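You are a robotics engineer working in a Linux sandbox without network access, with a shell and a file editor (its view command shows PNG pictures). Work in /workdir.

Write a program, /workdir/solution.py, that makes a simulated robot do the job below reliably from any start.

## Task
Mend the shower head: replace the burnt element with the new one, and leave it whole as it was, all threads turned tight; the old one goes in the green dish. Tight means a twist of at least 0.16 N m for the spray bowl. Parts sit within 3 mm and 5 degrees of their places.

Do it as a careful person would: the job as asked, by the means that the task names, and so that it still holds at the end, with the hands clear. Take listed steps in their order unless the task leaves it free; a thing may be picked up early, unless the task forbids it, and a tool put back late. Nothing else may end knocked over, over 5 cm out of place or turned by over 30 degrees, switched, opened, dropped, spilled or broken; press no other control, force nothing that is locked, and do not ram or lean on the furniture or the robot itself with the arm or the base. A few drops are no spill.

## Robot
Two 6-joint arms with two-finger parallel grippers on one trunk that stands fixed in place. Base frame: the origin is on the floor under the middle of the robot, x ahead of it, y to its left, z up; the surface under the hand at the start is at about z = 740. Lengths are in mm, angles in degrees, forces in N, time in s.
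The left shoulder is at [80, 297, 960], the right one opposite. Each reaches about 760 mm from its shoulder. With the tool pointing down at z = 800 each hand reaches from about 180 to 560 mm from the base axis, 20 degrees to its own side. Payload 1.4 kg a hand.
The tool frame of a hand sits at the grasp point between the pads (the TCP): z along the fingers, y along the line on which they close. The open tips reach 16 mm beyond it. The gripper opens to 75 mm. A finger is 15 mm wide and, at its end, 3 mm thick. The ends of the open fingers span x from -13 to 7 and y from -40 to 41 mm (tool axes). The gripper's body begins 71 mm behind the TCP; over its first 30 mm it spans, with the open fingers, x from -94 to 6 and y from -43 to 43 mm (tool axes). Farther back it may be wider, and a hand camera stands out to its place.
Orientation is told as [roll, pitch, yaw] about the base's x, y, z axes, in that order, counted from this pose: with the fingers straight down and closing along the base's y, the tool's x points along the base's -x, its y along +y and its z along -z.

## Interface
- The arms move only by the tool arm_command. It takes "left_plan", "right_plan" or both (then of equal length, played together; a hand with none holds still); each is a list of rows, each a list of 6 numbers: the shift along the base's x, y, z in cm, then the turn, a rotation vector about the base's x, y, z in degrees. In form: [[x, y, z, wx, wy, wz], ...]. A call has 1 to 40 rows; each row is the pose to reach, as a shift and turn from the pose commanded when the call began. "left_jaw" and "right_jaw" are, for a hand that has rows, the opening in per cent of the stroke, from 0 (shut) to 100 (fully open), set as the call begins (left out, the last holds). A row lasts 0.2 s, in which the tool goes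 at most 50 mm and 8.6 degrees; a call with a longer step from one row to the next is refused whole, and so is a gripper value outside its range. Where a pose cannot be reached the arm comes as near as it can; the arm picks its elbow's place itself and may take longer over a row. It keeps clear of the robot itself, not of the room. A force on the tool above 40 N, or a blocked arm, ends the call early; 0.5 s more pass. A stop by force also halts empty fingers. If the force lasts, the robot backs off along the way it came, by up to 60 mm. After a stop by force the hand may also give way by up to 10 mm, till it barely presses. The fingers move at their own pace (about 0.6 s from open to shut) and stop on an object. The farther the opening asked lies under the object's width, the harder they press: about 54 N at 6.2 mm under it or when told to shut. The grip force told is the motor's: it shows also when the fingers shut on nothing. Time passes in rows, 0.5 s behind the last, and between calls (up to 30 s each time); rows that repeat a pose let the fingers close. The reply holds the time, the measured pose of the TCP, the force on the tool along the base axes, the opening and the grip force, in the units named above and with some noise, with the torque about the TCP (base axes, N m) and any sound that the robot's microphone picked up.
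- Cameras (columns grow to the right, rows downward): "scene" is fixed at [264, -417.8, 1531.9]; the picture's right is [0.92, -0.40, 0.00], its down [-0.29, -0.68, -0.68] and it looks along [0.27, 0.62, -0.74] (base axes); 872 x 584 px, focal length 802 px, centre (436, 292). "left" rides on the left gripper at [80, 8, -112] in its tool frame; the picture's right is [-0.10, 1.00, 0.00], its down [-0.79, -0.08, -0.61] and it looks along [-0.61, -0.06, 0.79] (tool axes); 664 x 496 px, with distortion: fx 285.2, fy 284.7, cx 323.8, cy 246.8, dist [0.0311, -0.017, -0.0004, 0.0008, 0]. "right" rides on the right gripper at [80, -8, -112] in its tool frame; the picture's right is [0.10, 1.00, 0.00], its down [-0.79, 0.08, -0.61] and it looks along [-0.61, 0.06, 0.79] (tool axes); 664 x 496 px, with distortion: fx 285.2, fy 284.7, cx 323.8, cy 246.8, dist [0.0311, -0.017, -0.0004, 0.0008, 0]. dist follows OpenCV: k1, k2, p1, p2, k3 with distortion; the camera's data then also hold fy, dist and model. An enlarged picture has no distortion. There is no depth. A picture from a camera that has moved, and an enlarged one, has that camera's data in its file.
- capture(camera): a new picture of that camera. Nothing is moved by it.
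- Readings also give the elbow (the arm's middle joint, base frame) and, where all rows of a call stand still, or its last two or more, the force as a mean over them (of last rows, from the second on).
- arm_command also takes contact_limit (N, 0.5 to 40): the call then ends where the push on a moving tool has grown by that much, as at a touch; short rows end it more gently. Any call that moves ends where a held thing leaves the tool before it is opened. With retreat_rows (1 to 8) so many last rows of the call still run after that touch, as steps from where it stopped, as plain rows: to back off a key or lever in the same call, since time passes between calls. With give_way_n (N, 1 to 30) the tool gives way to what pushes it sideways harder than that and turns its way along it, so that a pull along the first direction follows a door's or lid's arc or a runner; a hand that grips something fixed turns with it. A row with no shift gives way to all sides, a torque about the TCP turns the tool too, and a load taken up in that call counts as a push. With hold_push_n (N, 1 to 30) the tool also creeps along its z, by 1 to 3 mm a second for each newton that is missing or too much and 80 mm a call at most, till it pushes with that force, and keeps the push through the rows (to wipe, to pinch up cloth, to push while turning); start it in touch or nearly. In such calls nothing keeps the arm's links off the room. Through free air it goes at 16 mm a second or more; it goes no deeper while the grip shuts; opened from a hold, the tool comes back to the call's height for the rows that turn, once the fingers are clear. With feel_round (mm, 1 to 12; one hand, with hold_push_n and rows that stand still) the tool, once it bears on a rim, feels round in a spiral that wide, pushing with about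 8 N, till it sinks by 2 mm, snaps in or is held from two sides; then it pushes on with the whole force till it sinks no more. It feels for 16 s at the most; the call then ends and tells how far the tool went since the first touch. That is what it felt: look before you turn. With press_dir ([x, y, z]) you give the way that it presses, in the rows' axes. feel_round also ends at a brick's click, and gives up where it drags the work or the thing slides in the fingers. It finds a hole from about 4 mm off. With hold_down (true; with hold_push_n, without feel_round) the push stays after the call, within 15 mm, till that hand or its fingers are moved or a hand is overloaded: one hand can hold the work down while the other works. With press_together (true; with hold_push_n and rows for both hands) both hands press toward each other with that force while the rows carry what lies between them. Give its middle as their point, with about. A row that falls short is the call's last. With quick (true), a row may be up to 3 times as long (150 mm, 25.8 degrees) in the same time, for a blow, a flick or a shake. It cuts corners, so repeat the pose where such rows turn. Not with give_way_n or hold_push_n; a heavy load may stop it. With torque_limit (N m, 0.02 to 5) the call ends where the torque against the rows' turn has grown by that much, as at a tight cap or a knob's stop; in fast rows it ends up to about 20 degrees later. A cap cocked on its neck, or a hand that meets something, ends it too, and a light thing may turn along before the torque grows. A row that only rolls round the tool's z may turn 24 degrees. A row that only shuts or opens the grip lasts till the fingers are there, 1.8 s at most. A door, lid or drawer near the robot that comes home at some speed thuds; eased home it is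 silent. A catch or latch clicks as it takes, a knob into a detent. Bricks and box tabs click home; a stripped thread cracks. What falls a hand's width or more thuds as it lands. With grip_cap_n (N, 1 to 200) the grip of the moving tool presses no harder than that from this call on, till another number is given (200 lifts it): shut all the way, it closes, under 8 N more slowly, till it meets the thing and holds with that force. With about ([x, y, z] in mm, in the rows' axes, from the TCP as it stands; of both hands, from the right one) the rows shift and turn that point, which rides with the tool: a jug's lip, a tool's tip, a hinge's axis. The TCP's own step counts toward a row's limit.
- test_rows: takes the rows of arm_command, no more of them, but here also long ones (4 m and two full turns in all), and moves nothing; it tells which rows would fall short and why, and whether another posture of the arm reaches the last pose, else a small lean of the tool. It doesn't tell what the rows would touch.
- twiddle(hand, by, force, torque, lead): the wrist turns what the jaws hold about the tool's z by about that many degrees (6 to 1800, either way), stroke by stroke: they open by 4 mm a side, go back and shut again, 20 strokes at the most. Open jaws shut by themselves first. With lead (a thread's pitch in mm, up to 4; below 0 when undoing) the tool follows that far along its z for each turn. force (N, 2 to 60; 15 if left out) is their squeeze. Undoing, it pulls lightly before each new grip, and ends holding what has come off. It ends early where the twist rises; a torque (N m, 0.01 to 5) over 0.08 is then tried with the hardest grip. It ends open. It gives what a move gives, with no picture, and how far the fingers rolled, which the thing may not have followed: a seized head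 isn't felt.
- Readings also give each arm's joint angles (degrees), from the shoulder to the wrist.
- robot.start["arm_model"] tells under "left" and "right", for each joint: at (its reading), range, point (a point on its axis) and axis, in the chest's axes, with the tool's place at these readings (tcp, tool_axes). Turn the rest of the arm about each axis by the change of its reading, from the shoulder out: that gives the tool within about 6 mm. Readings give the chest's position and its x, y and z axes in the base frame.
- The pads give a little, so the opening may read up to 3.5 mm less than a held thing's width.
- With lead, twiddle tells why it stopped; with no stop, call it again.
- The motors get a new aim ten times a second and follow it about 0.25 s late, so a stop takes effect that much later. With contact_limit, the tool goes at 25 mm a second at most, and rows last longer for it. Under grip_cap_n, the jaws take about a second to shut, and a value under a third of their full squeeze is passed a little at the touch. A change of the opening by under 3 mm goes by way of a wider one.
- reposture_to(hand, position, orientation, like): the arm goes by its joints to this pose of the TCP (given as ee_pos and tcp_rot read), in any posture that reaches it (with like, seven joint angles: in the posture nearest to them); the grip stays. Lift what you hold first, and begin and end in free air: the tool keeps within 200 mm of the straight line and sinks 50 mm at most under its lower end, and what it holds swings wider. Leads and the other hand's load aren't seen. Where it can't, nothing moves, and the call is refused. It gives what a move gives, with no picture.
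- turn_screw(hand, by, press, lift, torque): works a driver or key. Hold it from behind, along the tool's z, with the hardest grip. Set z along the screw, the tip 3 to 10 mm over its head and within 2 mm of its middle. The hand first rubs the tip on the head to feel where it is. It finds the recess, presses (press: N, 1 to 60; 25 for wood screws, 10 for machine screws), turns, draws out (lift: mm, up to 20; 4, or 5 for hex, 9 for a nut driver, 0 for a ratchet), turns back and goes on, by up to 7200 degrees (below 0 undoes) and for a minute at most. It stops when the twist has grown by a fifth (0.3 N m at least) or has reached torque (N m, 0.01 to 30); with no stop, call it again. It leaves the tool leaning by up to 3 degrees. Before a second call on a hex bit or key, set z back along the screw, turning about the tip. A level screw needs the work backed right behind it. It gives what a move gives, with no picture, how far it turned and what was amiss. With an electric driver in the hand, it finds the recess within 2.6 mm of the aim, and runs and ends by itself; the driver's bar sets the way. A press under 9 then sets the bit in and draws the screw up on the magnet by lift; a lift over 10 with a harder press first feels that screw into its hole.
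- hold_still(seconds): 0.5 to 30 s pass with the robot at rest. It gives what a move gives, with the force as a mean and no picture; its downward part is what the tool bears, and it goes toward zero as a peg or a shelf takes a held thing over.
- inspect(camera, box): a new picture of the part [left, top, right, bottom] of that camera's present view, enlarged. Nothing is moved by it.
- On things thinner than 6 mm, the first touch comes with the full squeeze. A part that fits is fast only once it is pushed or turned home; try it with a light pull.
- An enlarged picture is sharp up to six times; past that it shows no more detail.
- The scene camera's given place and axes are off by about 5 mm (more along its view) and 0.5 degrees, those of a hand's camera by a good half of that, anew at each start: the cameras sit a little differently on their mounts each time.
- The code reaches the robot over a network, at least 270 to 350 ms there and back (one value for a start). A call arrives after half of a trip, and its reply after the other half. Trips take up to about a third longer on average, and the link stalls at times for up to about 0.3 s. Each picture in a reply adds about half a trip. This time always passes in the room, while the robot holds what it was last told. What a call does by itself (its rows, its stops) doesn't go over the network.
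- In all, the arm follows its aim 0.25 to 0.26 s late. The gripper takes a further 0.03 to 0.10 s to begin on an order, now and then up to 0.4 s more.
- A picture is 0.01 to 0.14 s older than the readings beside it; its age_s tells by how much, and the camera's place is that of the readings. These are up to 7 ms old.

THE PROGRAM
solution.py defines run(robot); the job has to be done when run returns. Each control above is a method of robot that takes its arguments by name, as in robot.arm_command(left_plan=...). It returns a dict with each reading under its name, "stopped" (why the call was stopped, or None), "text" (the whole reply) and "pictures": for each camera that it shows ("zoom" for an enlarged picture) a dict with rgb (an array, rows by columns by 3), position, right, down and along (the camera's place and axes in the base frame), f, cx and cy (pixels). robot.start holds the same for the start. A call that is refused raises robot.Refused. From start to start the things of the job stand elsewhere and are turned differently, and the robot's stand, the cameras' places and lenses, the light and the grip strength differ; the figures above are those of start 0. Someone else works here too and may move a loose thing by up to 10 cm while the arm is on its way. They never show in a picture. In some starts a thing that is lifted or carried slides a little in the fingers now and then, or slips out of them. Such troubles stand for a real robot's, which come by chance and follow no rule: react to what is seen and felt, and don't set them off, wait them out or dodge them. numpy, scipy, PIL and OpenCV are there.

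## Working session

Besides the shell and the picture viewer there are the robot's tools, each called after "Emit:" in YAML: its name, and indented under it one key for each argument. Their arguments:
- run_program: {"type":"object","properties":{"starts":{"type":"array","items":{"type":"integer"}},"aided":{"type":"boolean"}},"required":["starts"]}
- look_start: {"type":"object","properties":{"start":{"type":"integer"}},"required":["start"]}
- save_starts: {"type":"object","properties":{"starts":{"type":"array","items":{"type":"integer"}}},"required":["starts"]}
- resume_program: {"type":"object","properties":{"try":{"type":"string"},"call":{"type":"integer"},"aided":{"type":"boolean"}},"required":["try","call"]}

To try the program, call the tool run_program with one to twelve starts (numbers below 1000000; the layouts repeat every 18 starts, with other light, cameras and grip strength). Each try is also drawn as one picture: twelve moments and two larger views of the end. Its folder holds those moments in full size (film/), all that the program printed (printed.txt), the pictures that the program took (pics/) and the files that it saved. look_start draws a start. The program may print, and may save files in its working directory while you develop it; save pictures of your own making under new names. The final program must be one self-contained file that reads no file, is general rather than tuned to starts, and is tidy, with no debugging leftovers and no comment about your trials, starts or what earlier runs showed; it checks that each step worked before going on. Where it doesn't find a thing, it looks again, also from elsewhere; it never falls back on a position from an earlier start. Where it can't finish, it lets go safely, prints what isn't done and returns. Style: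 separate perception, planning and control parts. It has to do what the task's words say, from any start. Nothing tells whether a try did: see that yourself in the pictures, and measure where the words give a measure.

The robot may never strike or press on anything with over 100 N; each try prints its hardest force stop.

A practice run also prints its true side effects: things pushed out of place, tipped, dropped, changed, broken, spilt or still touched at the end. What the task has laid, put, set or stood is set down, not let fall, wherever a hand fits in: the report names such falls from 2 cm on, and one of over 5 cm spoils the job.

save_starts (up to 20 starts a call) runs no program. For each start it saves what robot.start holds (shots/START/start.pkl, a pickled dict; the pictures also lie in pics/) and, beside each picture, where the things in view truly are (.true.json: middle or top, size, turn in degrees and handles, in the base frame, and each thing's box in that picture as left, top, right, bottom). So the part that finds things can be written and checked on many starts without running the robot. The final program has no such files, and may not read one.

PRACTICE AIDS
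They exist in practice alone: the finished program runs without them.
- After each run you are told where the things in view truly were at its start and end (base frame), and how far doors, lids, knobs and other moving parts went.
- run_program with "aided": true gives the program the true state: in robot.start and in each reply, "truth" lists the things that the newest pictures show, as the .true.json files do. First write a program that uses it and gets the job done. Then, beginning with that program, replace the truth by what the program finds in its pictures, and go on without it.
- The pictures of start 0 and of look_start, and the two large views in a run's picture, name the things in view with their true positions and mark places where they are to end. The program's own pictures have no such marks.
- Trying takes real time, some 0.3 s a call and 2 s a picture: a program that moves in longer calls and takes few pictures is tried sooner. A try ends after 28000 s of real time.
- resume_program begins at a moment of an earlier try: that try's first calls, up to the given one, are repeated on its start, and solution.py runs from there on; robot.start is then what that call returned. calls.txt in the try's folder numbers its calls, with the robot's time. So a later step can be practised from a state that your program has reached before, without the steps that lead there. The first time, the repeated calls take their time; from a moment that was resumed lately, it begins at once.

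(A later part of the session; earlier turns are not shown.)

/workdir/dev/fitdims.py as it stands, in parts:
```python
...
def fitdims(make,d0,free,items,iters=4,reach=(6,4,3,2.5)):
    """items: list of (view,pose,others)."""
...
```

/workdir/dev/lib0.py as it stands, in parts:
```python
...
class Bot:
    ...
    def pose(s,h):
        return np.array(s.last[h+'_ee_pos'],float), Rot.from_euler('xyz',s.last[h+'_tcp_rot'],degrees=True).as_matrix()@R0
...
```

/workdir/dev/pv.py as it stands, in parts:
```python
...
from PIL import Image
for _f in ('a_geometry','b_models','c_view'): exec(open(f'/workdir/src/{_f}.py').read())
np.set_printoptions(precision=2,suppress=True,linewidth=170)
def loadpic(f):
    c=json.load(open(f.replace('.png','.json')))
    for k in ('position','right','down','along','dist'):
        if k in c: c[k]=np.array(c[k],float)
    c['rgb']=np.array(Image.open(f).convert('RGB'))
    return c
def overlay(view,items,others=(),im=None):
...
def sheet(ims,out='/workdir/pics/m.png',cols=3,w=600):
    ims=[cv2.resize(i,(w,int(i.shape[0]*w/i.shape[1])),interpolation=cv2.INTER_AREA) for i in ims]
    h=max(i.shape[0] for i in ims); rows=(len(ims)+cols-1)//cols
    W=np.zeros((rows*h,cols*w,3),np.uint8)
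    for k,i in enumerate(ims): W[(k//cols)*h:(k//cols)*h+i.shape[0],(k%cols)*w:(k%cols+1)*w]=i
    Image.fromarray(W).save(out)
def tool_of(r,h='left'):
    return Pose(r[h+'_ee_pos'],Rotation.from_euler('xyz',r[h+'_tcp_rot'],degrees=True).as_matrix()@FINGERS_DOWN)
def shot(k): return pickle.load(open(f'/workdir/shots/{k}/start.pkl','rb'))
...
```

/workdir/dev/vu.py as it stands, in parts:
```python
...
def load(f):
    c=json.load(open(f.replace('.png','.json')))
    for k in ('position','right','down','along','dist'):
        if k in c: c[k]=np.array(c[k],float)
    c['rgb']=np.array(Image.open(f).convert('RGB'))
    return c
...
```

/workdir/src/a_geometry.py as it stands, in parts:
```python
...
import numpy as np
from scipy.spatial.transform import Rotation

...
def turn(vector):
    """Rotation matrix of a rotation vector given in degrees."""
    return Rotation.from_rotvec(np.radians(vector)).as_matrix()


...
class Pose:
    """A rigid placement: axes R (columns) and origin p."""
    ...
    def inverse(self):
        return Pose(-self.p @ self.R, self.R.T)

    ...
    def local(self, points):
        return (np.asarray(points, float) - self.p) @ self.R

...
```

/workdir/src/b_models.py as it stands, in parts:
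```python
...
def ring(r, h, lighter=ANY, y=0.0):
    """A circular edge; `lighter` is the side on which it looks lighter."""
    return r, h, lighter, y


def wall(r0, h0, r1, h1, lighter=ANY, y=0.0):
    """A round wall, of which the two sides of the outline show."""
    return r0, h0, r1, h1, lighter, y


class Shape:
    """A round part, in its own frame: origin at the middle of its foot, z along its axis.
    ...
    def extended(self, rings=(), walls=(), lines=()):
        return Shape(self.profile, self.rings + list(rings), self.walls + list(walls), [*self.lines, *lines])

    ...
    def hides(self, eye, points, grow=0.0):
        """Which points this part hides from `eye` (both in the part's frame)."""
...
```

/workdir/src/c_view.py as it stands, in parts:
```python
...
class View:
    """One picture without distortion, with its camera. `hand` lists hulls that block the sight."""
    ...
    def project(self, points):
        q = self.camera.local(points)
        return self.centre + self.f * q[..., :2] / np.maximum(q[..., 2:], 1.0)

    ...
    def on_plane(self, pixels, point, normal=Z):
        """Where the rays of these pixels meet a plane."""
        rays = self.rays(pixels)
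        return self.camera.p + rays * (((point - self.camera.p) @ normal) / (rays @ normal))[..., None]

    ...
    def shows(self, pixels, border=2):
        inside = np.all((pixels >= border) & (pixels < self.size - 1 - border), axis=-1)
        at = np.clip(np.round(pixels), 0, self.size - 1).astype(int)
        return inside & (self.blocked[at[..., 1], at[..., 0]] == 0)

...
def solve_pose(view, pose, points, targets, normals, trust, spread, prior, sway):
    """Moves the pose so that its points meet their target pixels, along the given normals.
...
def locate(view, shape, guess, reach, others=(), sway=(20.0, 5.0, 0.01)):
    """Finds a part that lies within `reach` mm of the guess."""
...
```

View /workdir/pics/m.png

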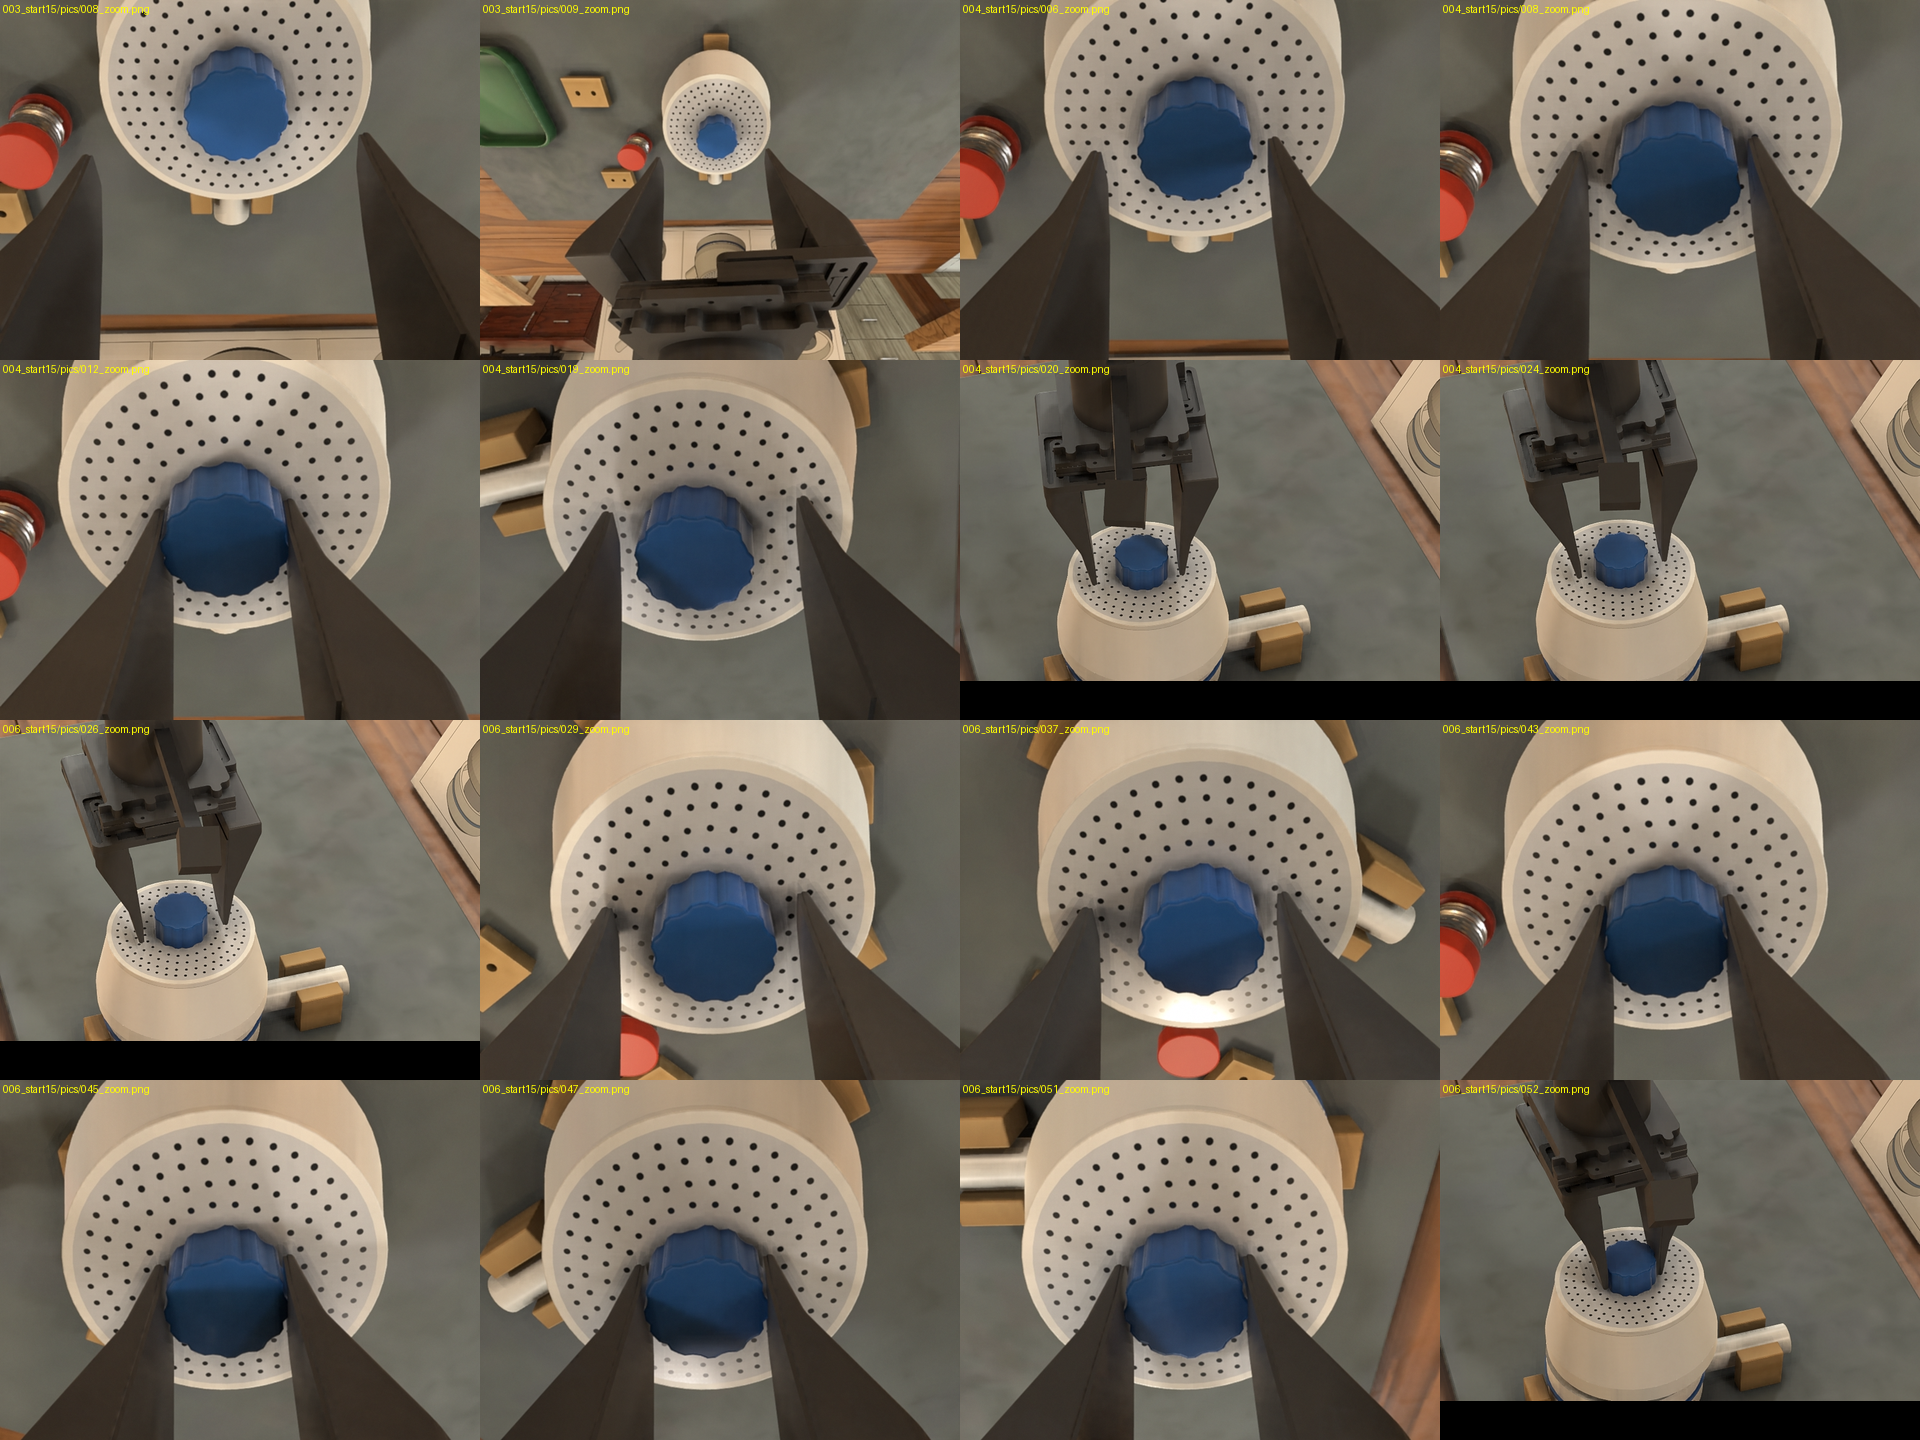

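```bash
cd /workdir; cat > src/b_parts.py <<'EOF'


BOARD_TOP = 752.0
BOARD_SPAN = np.array([[-110.0, -360.0], [230.0, 360.0]])   # from the housing; x along its handle

RIM, FLOOR, SOCKET_TOP = 45.0, 30.0, 39.0                   # heights in the housing
PIN_OFFSET, PIN_LENGTH = 9.0, 8.0
THREAD_PITCH, THREAD_LENGTH = 3.0, 7.5
FACE, BOWL_SEAT = 56.0, 36.0                                # the bowl's face; its foot when tight

HOUSING = Shape(
    [(0, 0), (52, 0), (52, RIM), (46.8, RIM), (46.8, FLOOR), (23.4, FLOOR), (23.4, SOCKET_TOP), (0, SOCKET_TOP)],
    rings=[ring(52, RIM, INWARD), ring(46.8, RIM, OUTWARD), ring(52, 30.2, ABOVE), ring(53.1, 26.8, (1, -1)),
           ring(23.4, SOCKET_TOP), ring(23.4, FLOOR, OUTWARD)],
    walls=[wall(52, 30.2, 52, RIM, INWARD), wall(23.4, FLOOR, 23.4, SOCKET_TOP, OUTWARD)])
SOCKET = HOUSING.extended(rings=[ring(2.5, SOCKET_TOP, OUTWARD, y) for y in (-PIN_OFFSET, PIN_OFFSET)])

CHAMBER = Shape([(0, 0), (27, 0), (27, 56), (0, 56)],
                rings=[ring(27, 0), ring(27, 56), ring(7, 56, OUTWARD)], walls=[wall(27, 0, 27, 56)])

ELEMENT = Shape([(0, 8), (16, 8), (16, 13), (14, 13), (14, 38), (16, 38), (16, 49), (0, 49)],
                rings=[ring(16, 8), ring(16, 13), ring(16, 38), ring(15.9, 49)],
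                walls=[wall(16, 8, 16, 13), wall(14, 15, 14, 37), wall(16, 38, 16, 48.5)])

BOWL = Shape([(0, 0), (56, 0), (56, 14), (47, 52), (46.5, FACE), (16.5, FACE), (16.5, 72), (0, 72)],
             rings=[ring(56, 0), ring(46.5, FACE), ring(43.5, FACE, OUTWARD), ring(16.5, FACE, OUTWARD),
                    ring(16.5, 72)],
             walls=[wall(56, 0, 56, 14, INWARD), wall(56, 14, 47, 52, INWARD), wall(16.5, FACE, 16.5, 72, OUTWARD)])
NOZZLES = np.array([turn(Z * 360 * k / n) @ [r, 0, FACE]
                    for r, n in ((23, 24), (29, 30), (35, 36), (40, 42)) for k in range(n)])
NOZZLE_PERIOD = 60.0


def finger_outline(width):
    """The edges of both fingers against what lies behind them, in the tool frame."""
    lines = []
    for side in (-1, 1):
        def at(x, thickness, z):
            return x, side * (width / 2 + thickness), z
        lines += [(at(6, 0.4, 14.9), at(6, 1.8, 14.9), Z),
                  (at(6, 3.4, 13), at(6, 6.8, -6), side * Y),
                  (at(6, 8.8, -14), at(6, 18.85, -38), side * Y),
                  (at(-11.8, 0.2, 8), at(-38.3, 1.8, -22), -side * Y)]
    return Shape(lines=lines)


def hand_hulls(width):
    """Convex hulls (tool frame) of what the hand's own camera sees of the hand."""
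    tip = [(7, -1, 16), (7, 3.5, 16), (-7, -1, 17), (7, 8.5, -10), (-29, -1, -10), (7, -1, -10)]
    root = [(7, 8.5, -10), (-29, -1, -10), (7, -1, -10), (7, 27, -50), (7, 27, -70), (7, -1, -70), (-80, -1, -52)]
    hulls = [(np.array(part) + [0, width / 2, 0]) * [1, side, 1] for part in (tip, root) for side in (-1, 1)]
    return hulls + [np.array(list(itertools.product((-94, 7), (-60, 60), (-60, -100))), float)]
EOF
cat > src/d_find.py <<'EOF'


def dark_spots(view, size):
    """Pixel centres of small dark spots, about `size` pixels across."""
    grey = cv2.GaussianBlur(view.rgb.astype(np.float32).mean(2), (0, 0), 0.6)
    kernel = cv2.getStructuringElement(cv2.MORPH_ELLIPSE, (int(size * 1.2) * 2 + 3,) * 2)
    ground = cv2.morphologyEx(grey, cv2.MORPH_CLOSE, kernel)
    depth = (ground - grey) / (ground + 10)
    count, labels, stats, _ = cv2.connectedComponentsWithStats((depth > 0.18).astype(np.uint8))
    rows, columns = np.indices(grey.shape)
    mass, x, y = (np.bincount(labels.ravel(), (depth * term).ravel(), count) for term in (1, columns, rows))
    fits = (stats[:, 4] > 0.12 * size ** 2) & (stats[:, 2:4].max(1) < 2.2 * size + 2)
    spots = np.column_stack([x, y])[fits] / mass[fits, None]
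    return spots[view.shows(spots)]


def fit_nozzles(view, pose):
    """Sharpens a bowl's pose, its spin included (up to the pattern's period), on its nozzles."""
    scale = view.scale(pose.at(Z * FACE))
    spots = dark_spots(view, 2.2 * scale)
    if len(spots) < 25:
        return Fit(pose)
    tree = cKDTree(spots)
    on_face = pose.local(view.on_plane(spots, pose.at(Z * FACE), pose.axis))
    on_face = on_face[np.abs(np.hypot(on_face[:, 0], on_face[:, 1]) - 32) < 14, :2]
    pattern = cKDTree(NOZZLES[:, :2])
    shifts = np.array(list(itertools.product(np.linspace(-2.4, 2.4, 7), repeat=2)))
    trials = []
    for spin in np.arange(-0.5, 0.5, 1 / 40) * NOZZLE_PERIOD:
        gaps = pattern.query((on_face - shifts[:, None]) @ turn(Z * spin)[:2, :2])[0]
        score = np.exp(-gaps ** 2 / 1.5).sum(1)
        trials.append((score.max(), spin, shifts[score.argmax()]))
    best = Fit(pose)
    for _, spin, shift in sorted(trials, key=lambda trial: -trial[0])[:4]:
        trial = pose @ Pose([*shift, 0], turn(Z * spin))
        open_ = view.shows(view.project(trial.at(NOZZLES))) & ~BOWL.hides(trial.local(view.camera.p), NOZZLES, 0.5)
        points = NOZZLES[open_]
        if len(points) < 25:
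            continue
        for spread in (1.0, 0.7, 0.4, 0.25):
            nearest = spots[tree.query(view.project(trial.at(points)))[1]]
            trial, miss = solve_pose(view, trial, np.repeat(points, 2, 0), np.repeat(nearest, 2, 0),
                                     np.tile(np.eye(2), (len(points), 1)), 1.0, spread * scale, trial, (20, 10, 10))
        met = np.linalg.norm(miss.reshape(-1, 2), axis=1) < max(0.25 * scale, 0.6)
        if met.sum() > best.count:
            best = Fit(trial, float(met.mean()), float(met.sum()))
    return best
EOF
sed -i 's/^from scipy.spatial.transform import Rotation/from scipy.spatial import cKDTree\nfrom scipy.spatial.transform import Rotation/' src/a_geometry.py
sed -i "s/('a_geometry','b_models','c_view')/('a_geometry','b_models','b_parts','c_view','d_find')/" dev/pv.py
cat > /tmp/a.py <<'EOF'
exec(open('/workdir/dev/fitdims.py').read())
m=tool_of(shot(15)).inverse()@View(shot(15)['pictures']['left']).camera
ims=[];items=[]
for f,w,z in [('003_start15/pics/008',75,788),('004_start15/pics/008',43,788),('004_start15/pics/012',33,788),('004_start15/pics/020',None,794),('006_start15/pics/037',48,795),('006_start15/pics/047',33,795),('012_start15/pics/026',75,788),('007_start15/pics/053',None,796),('012_start15/pics/015',75,788)]:
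    pic=loadpic(f'/workdir/runs/{f}_zoom.png'); v=View(pic)
    if w: t=v.camera@m.inverse(); v=View(pic,[t.at(h+[-.7,-1.1,-.5]) for h in hand_hulls(w)])
    t=time.time()
    fe=locate(v,BOWL,Pose([475,190,z]),20); fd=fit_nozzles(v,fe.pose)
    print(f,fe.pose.p,fe.pose.axis*57.3,round(fe.share,2),'|',fd.pose.p,fd.pose.axis*57.3,round(fd.pose.yaw,1),round(fd.share,2),fd.count,round(time.time()-t,2))
    im=overlay(v,[(BOWL,fd.pose)]); im[v.blocked>0,2]+=60
    for u in v.project(fd.pose.at(NOZZLES)): cv2.circle(im,tuple(np.round(u*16).astype(int).tolist()),14,(255,255,0),-1,cv2.LINE_AA,4)
    ims.append(im); items.append((v,fd.pose))
pickle.dump([(v.__dict__,p.p,p.R) for v,p in items],open('/tmp/bowl.pkl','wb'))
sheet(ims,w=640)
EOF
python3 /tmp/a.py
```

```text
003_start15/pics/008 [473.82 191.5  790.95] [ 0.78  0.15 57.29] 0.69 | [474.49 191.46 789.34] [ 0.95  0.13 57.29] 24.4 1.0 110.0 0.84
004_start15/pics/008 [473.86 191.01 790.68] [ 1.01  0.18 57.29] 0.66 | [474.65 190.95 789.46] [ 0.97  0.17 57.29] 24.4 0.96 91.0 0.85
004_start15/pics/012 [474.42 189.03 791.17] [ 0.95  0.1  57.29] 0.71 | [475.22 188.96 789.95] [ 0.9   0.06 57.29] 24.2 0.99 93.0 0.77
004_start15/pics/020 [466.43 182.1  791.06] [-0.15 -0.09 57.3 ] 0.71 | [467.3  186.25 786.58] [ 0.15  0.19 57.3 ] 4.0 0.82 99.0 0.91
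006_start15/pics/037 [479.65 189.01 797.64] [ 0.2 -0.1 57.3] 0.6 | [479.47 188.36 796.65] [ 0.73  0.02 57.3 ] 1.9 0.88 82.0 0.79
006_start15/pics/047 [474.87 187.68 798.68] [ 0.67  0.2  57.3 ] 0.73 | [474.98 187.8  797.81] [ 0.95  0.52 57.29] 1.2 1.0 90.0 0.84
012_start15/pics/026 [472.99 196.74 786.77] [ 0.78 -4.09 57.15] 0.67 | [474.53 196.63 785.95] [ 0.74 -4.06 57.15] 25.8 0.99 102.0 0.93
007_start15/pics/053 [473.37 182.75 802.97] [-1.32 -0.45 57.28] 0.64 | [474.64 187.56 797.95] [-1.22 -0.23 57.29] -22.6 0.84 102.0 1.16
012_start15/pics/015 [458.89 179.4  788.42] [ 0.37  0.35 57.3 ] 0.84 | [458.72 179.47 788.07] [ 0.97  0.18 57.29] 24.1 0.95 57.0 0.92
```

View /workdir/pics/m.png

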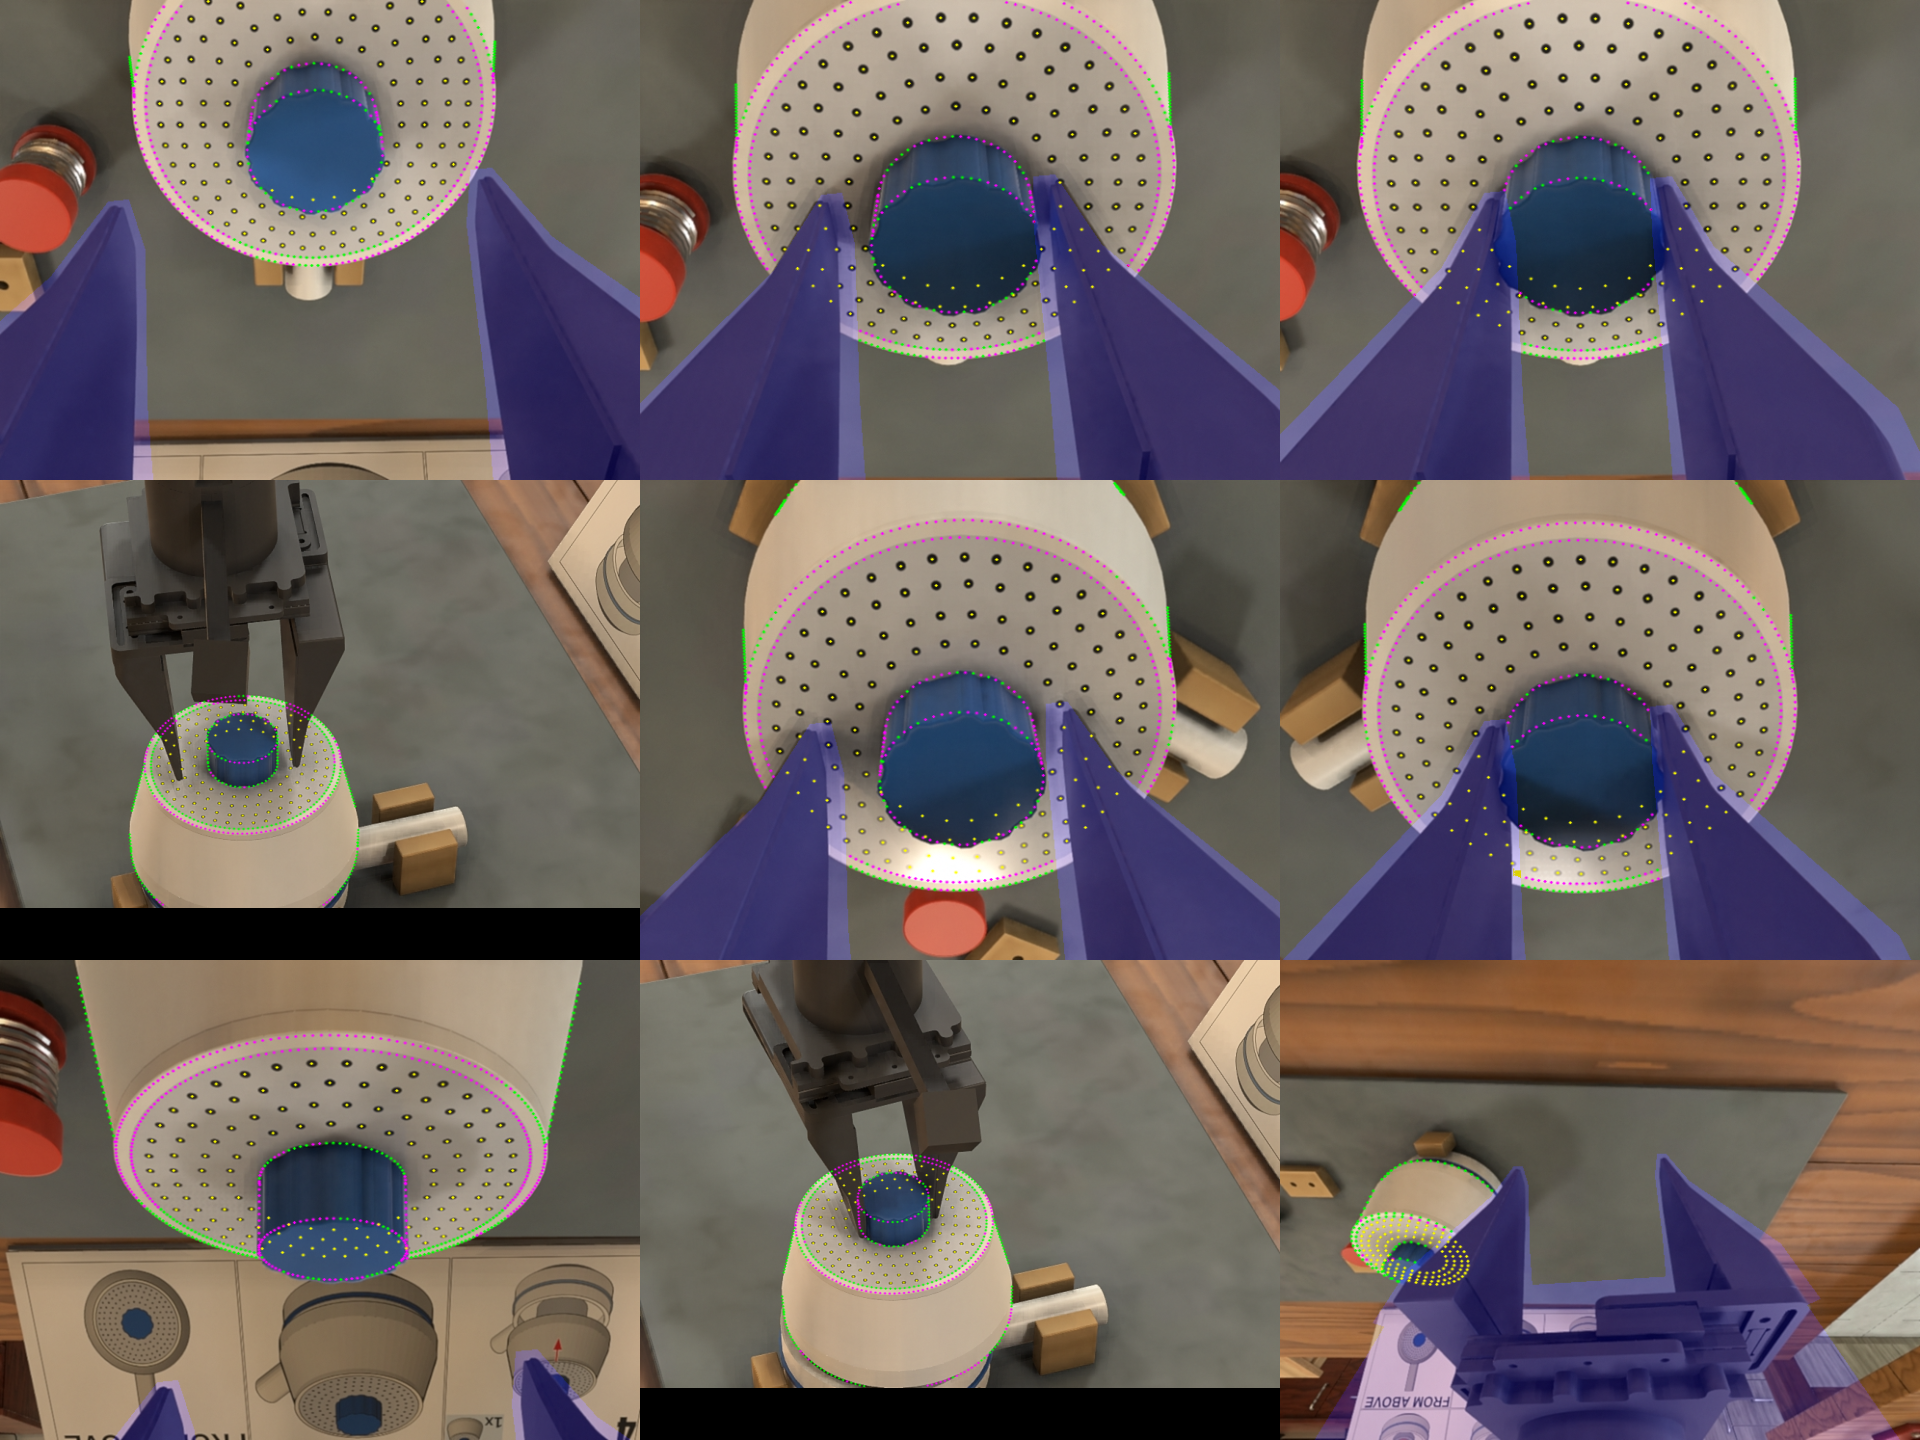

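```bash
cd /workdir; cat > /tmp/a.py <<'EOF'
exec(open('/workdir/dev/pv.py').read())
ims=[]
for k in range(18):
    T={}
    for c in ('scene','left','right'):
        for o in json.load(open(f'/workdir/shots/{k}/pics/000_{c}.true.json'))['things']: T[o['name']]=o
    v=View(shot(k)['pictures']['scene']); h=np.array(T['spray bowl']['centre'])
    e=T.get('new element'); d=T.get('green dish')
    print(k,h[:2],'cam',v.camera.p,'el',e and (np.array(e['centre'][:2])-h[:2],e['yaw'],e['tilt']),'dish',d and (np.array(d['centre'][:2])-h[:2],d['yaw']))
    ims.append(v.rgb)
sheet(ims,cols=4,w=490)
EOF
python3 /tmp/a.py
```

```text
0 [525. 190.] cam [ 264.  -417.8 1531.9] el (array([  -6., -103.]), 66.0, 0) dish (array([ -21., -245.]), 143.0)
1 [525. 140.] cam [ 237.6 -400.6 1593.5] el (array([ -51., -168.]), 99.0, 0) dish (array([   0., -265.]), -90.0)
2 [525. 240.] cam [ 239.5  722.7 1549.3] el (array([-97.,   4.]), -169.0, 0) dish (array([   0., -265.]), -90.0)
3 [525.  90.] cam [ 297.6 -410.7 1592.1] el (array([ -95., -140.]), 61.0, 0) dish (array([  -9., -249.]), 150.0)
4 [475. 140.] cam [ 152.  -411.2 1550.5] el (array([ -26., -104.]), 38.0, 0) dish (array([   0., -265.]), -90.0)
5 [475. 240.] cam [ 161.2 -710.9 1662.3] el (array([-18., -87.]), -154.0, 90) dish (array([   0., -265.]), -90.0)
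6 [525. 240.] cam [ 363.7 -287.7 1625.7] el (array([  85., -118.]), 146.0, 0) dish (array([   0., -265.]), -90.0)
7 [525. 140.] cam [ 423.2  704.3 1462.7] el (array([-97., -19.]), 178.0, 0) dish (array([   0., -265.]), -90.0)
8 [525. 140.] cam [ 143.9  571.1 1618.9] el (array([  35., -140.]), -105.0, 0) dish (array([ -24., -247.]), -179.0)
9 [475. 140.] cam [ 363.7  710.6 1528.5] el (array([-101.,  -34.]), 179.0, 0) dish (array([  18., -242.]), -16.0)
10 [475. 190.] cam [ 319.7  659.  1527.7] el (array([  62., -162.]), -14.0, 0) dish (array([   0., -265.]), -90.0)
11 [525. 140.] cam [ 212.8  604.5 1628.3] el (array([  54., -124.]), -21.0, 0) dish (array([ -71., -208.]), 123.0)
12 [475. 190.] cam [  83.3 -565.7 1835.3] el (array([-48., -92.]), 34.0, 90) dish (array([   0., -265.]), -90.0)
13 [525. 140.] cam [ 221.3 -593.1 1902.9] el (array([ -60., -130.]), 10.0, 0) dish (array([   0., -265.]), -90.0)
14 [525.  40.] cam [ 122.5 -666.  1408.1] el (array([ -92., -132.]), 23.0, 0) dish (array([   0., -265.]), -90.0)
15 [475. 190.] cam [ 295.  -459.1 1506.2] el (array([  57., -103.]), 104.0, 0) dish (array([   0., -265.]), -90.0)
16 [475. 240.] cam [ -51.  -924.  1966.5] el (array([  23., -119.]), 136.0, 0) dish (array([-103., -135.]), -10.0)
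17 [475. 190.] cam [ 176.6 -448.  1499.1] el (array([  18., -111.]), 94.0, 0) dish (array([ -99., -193.]), 134.0)
```

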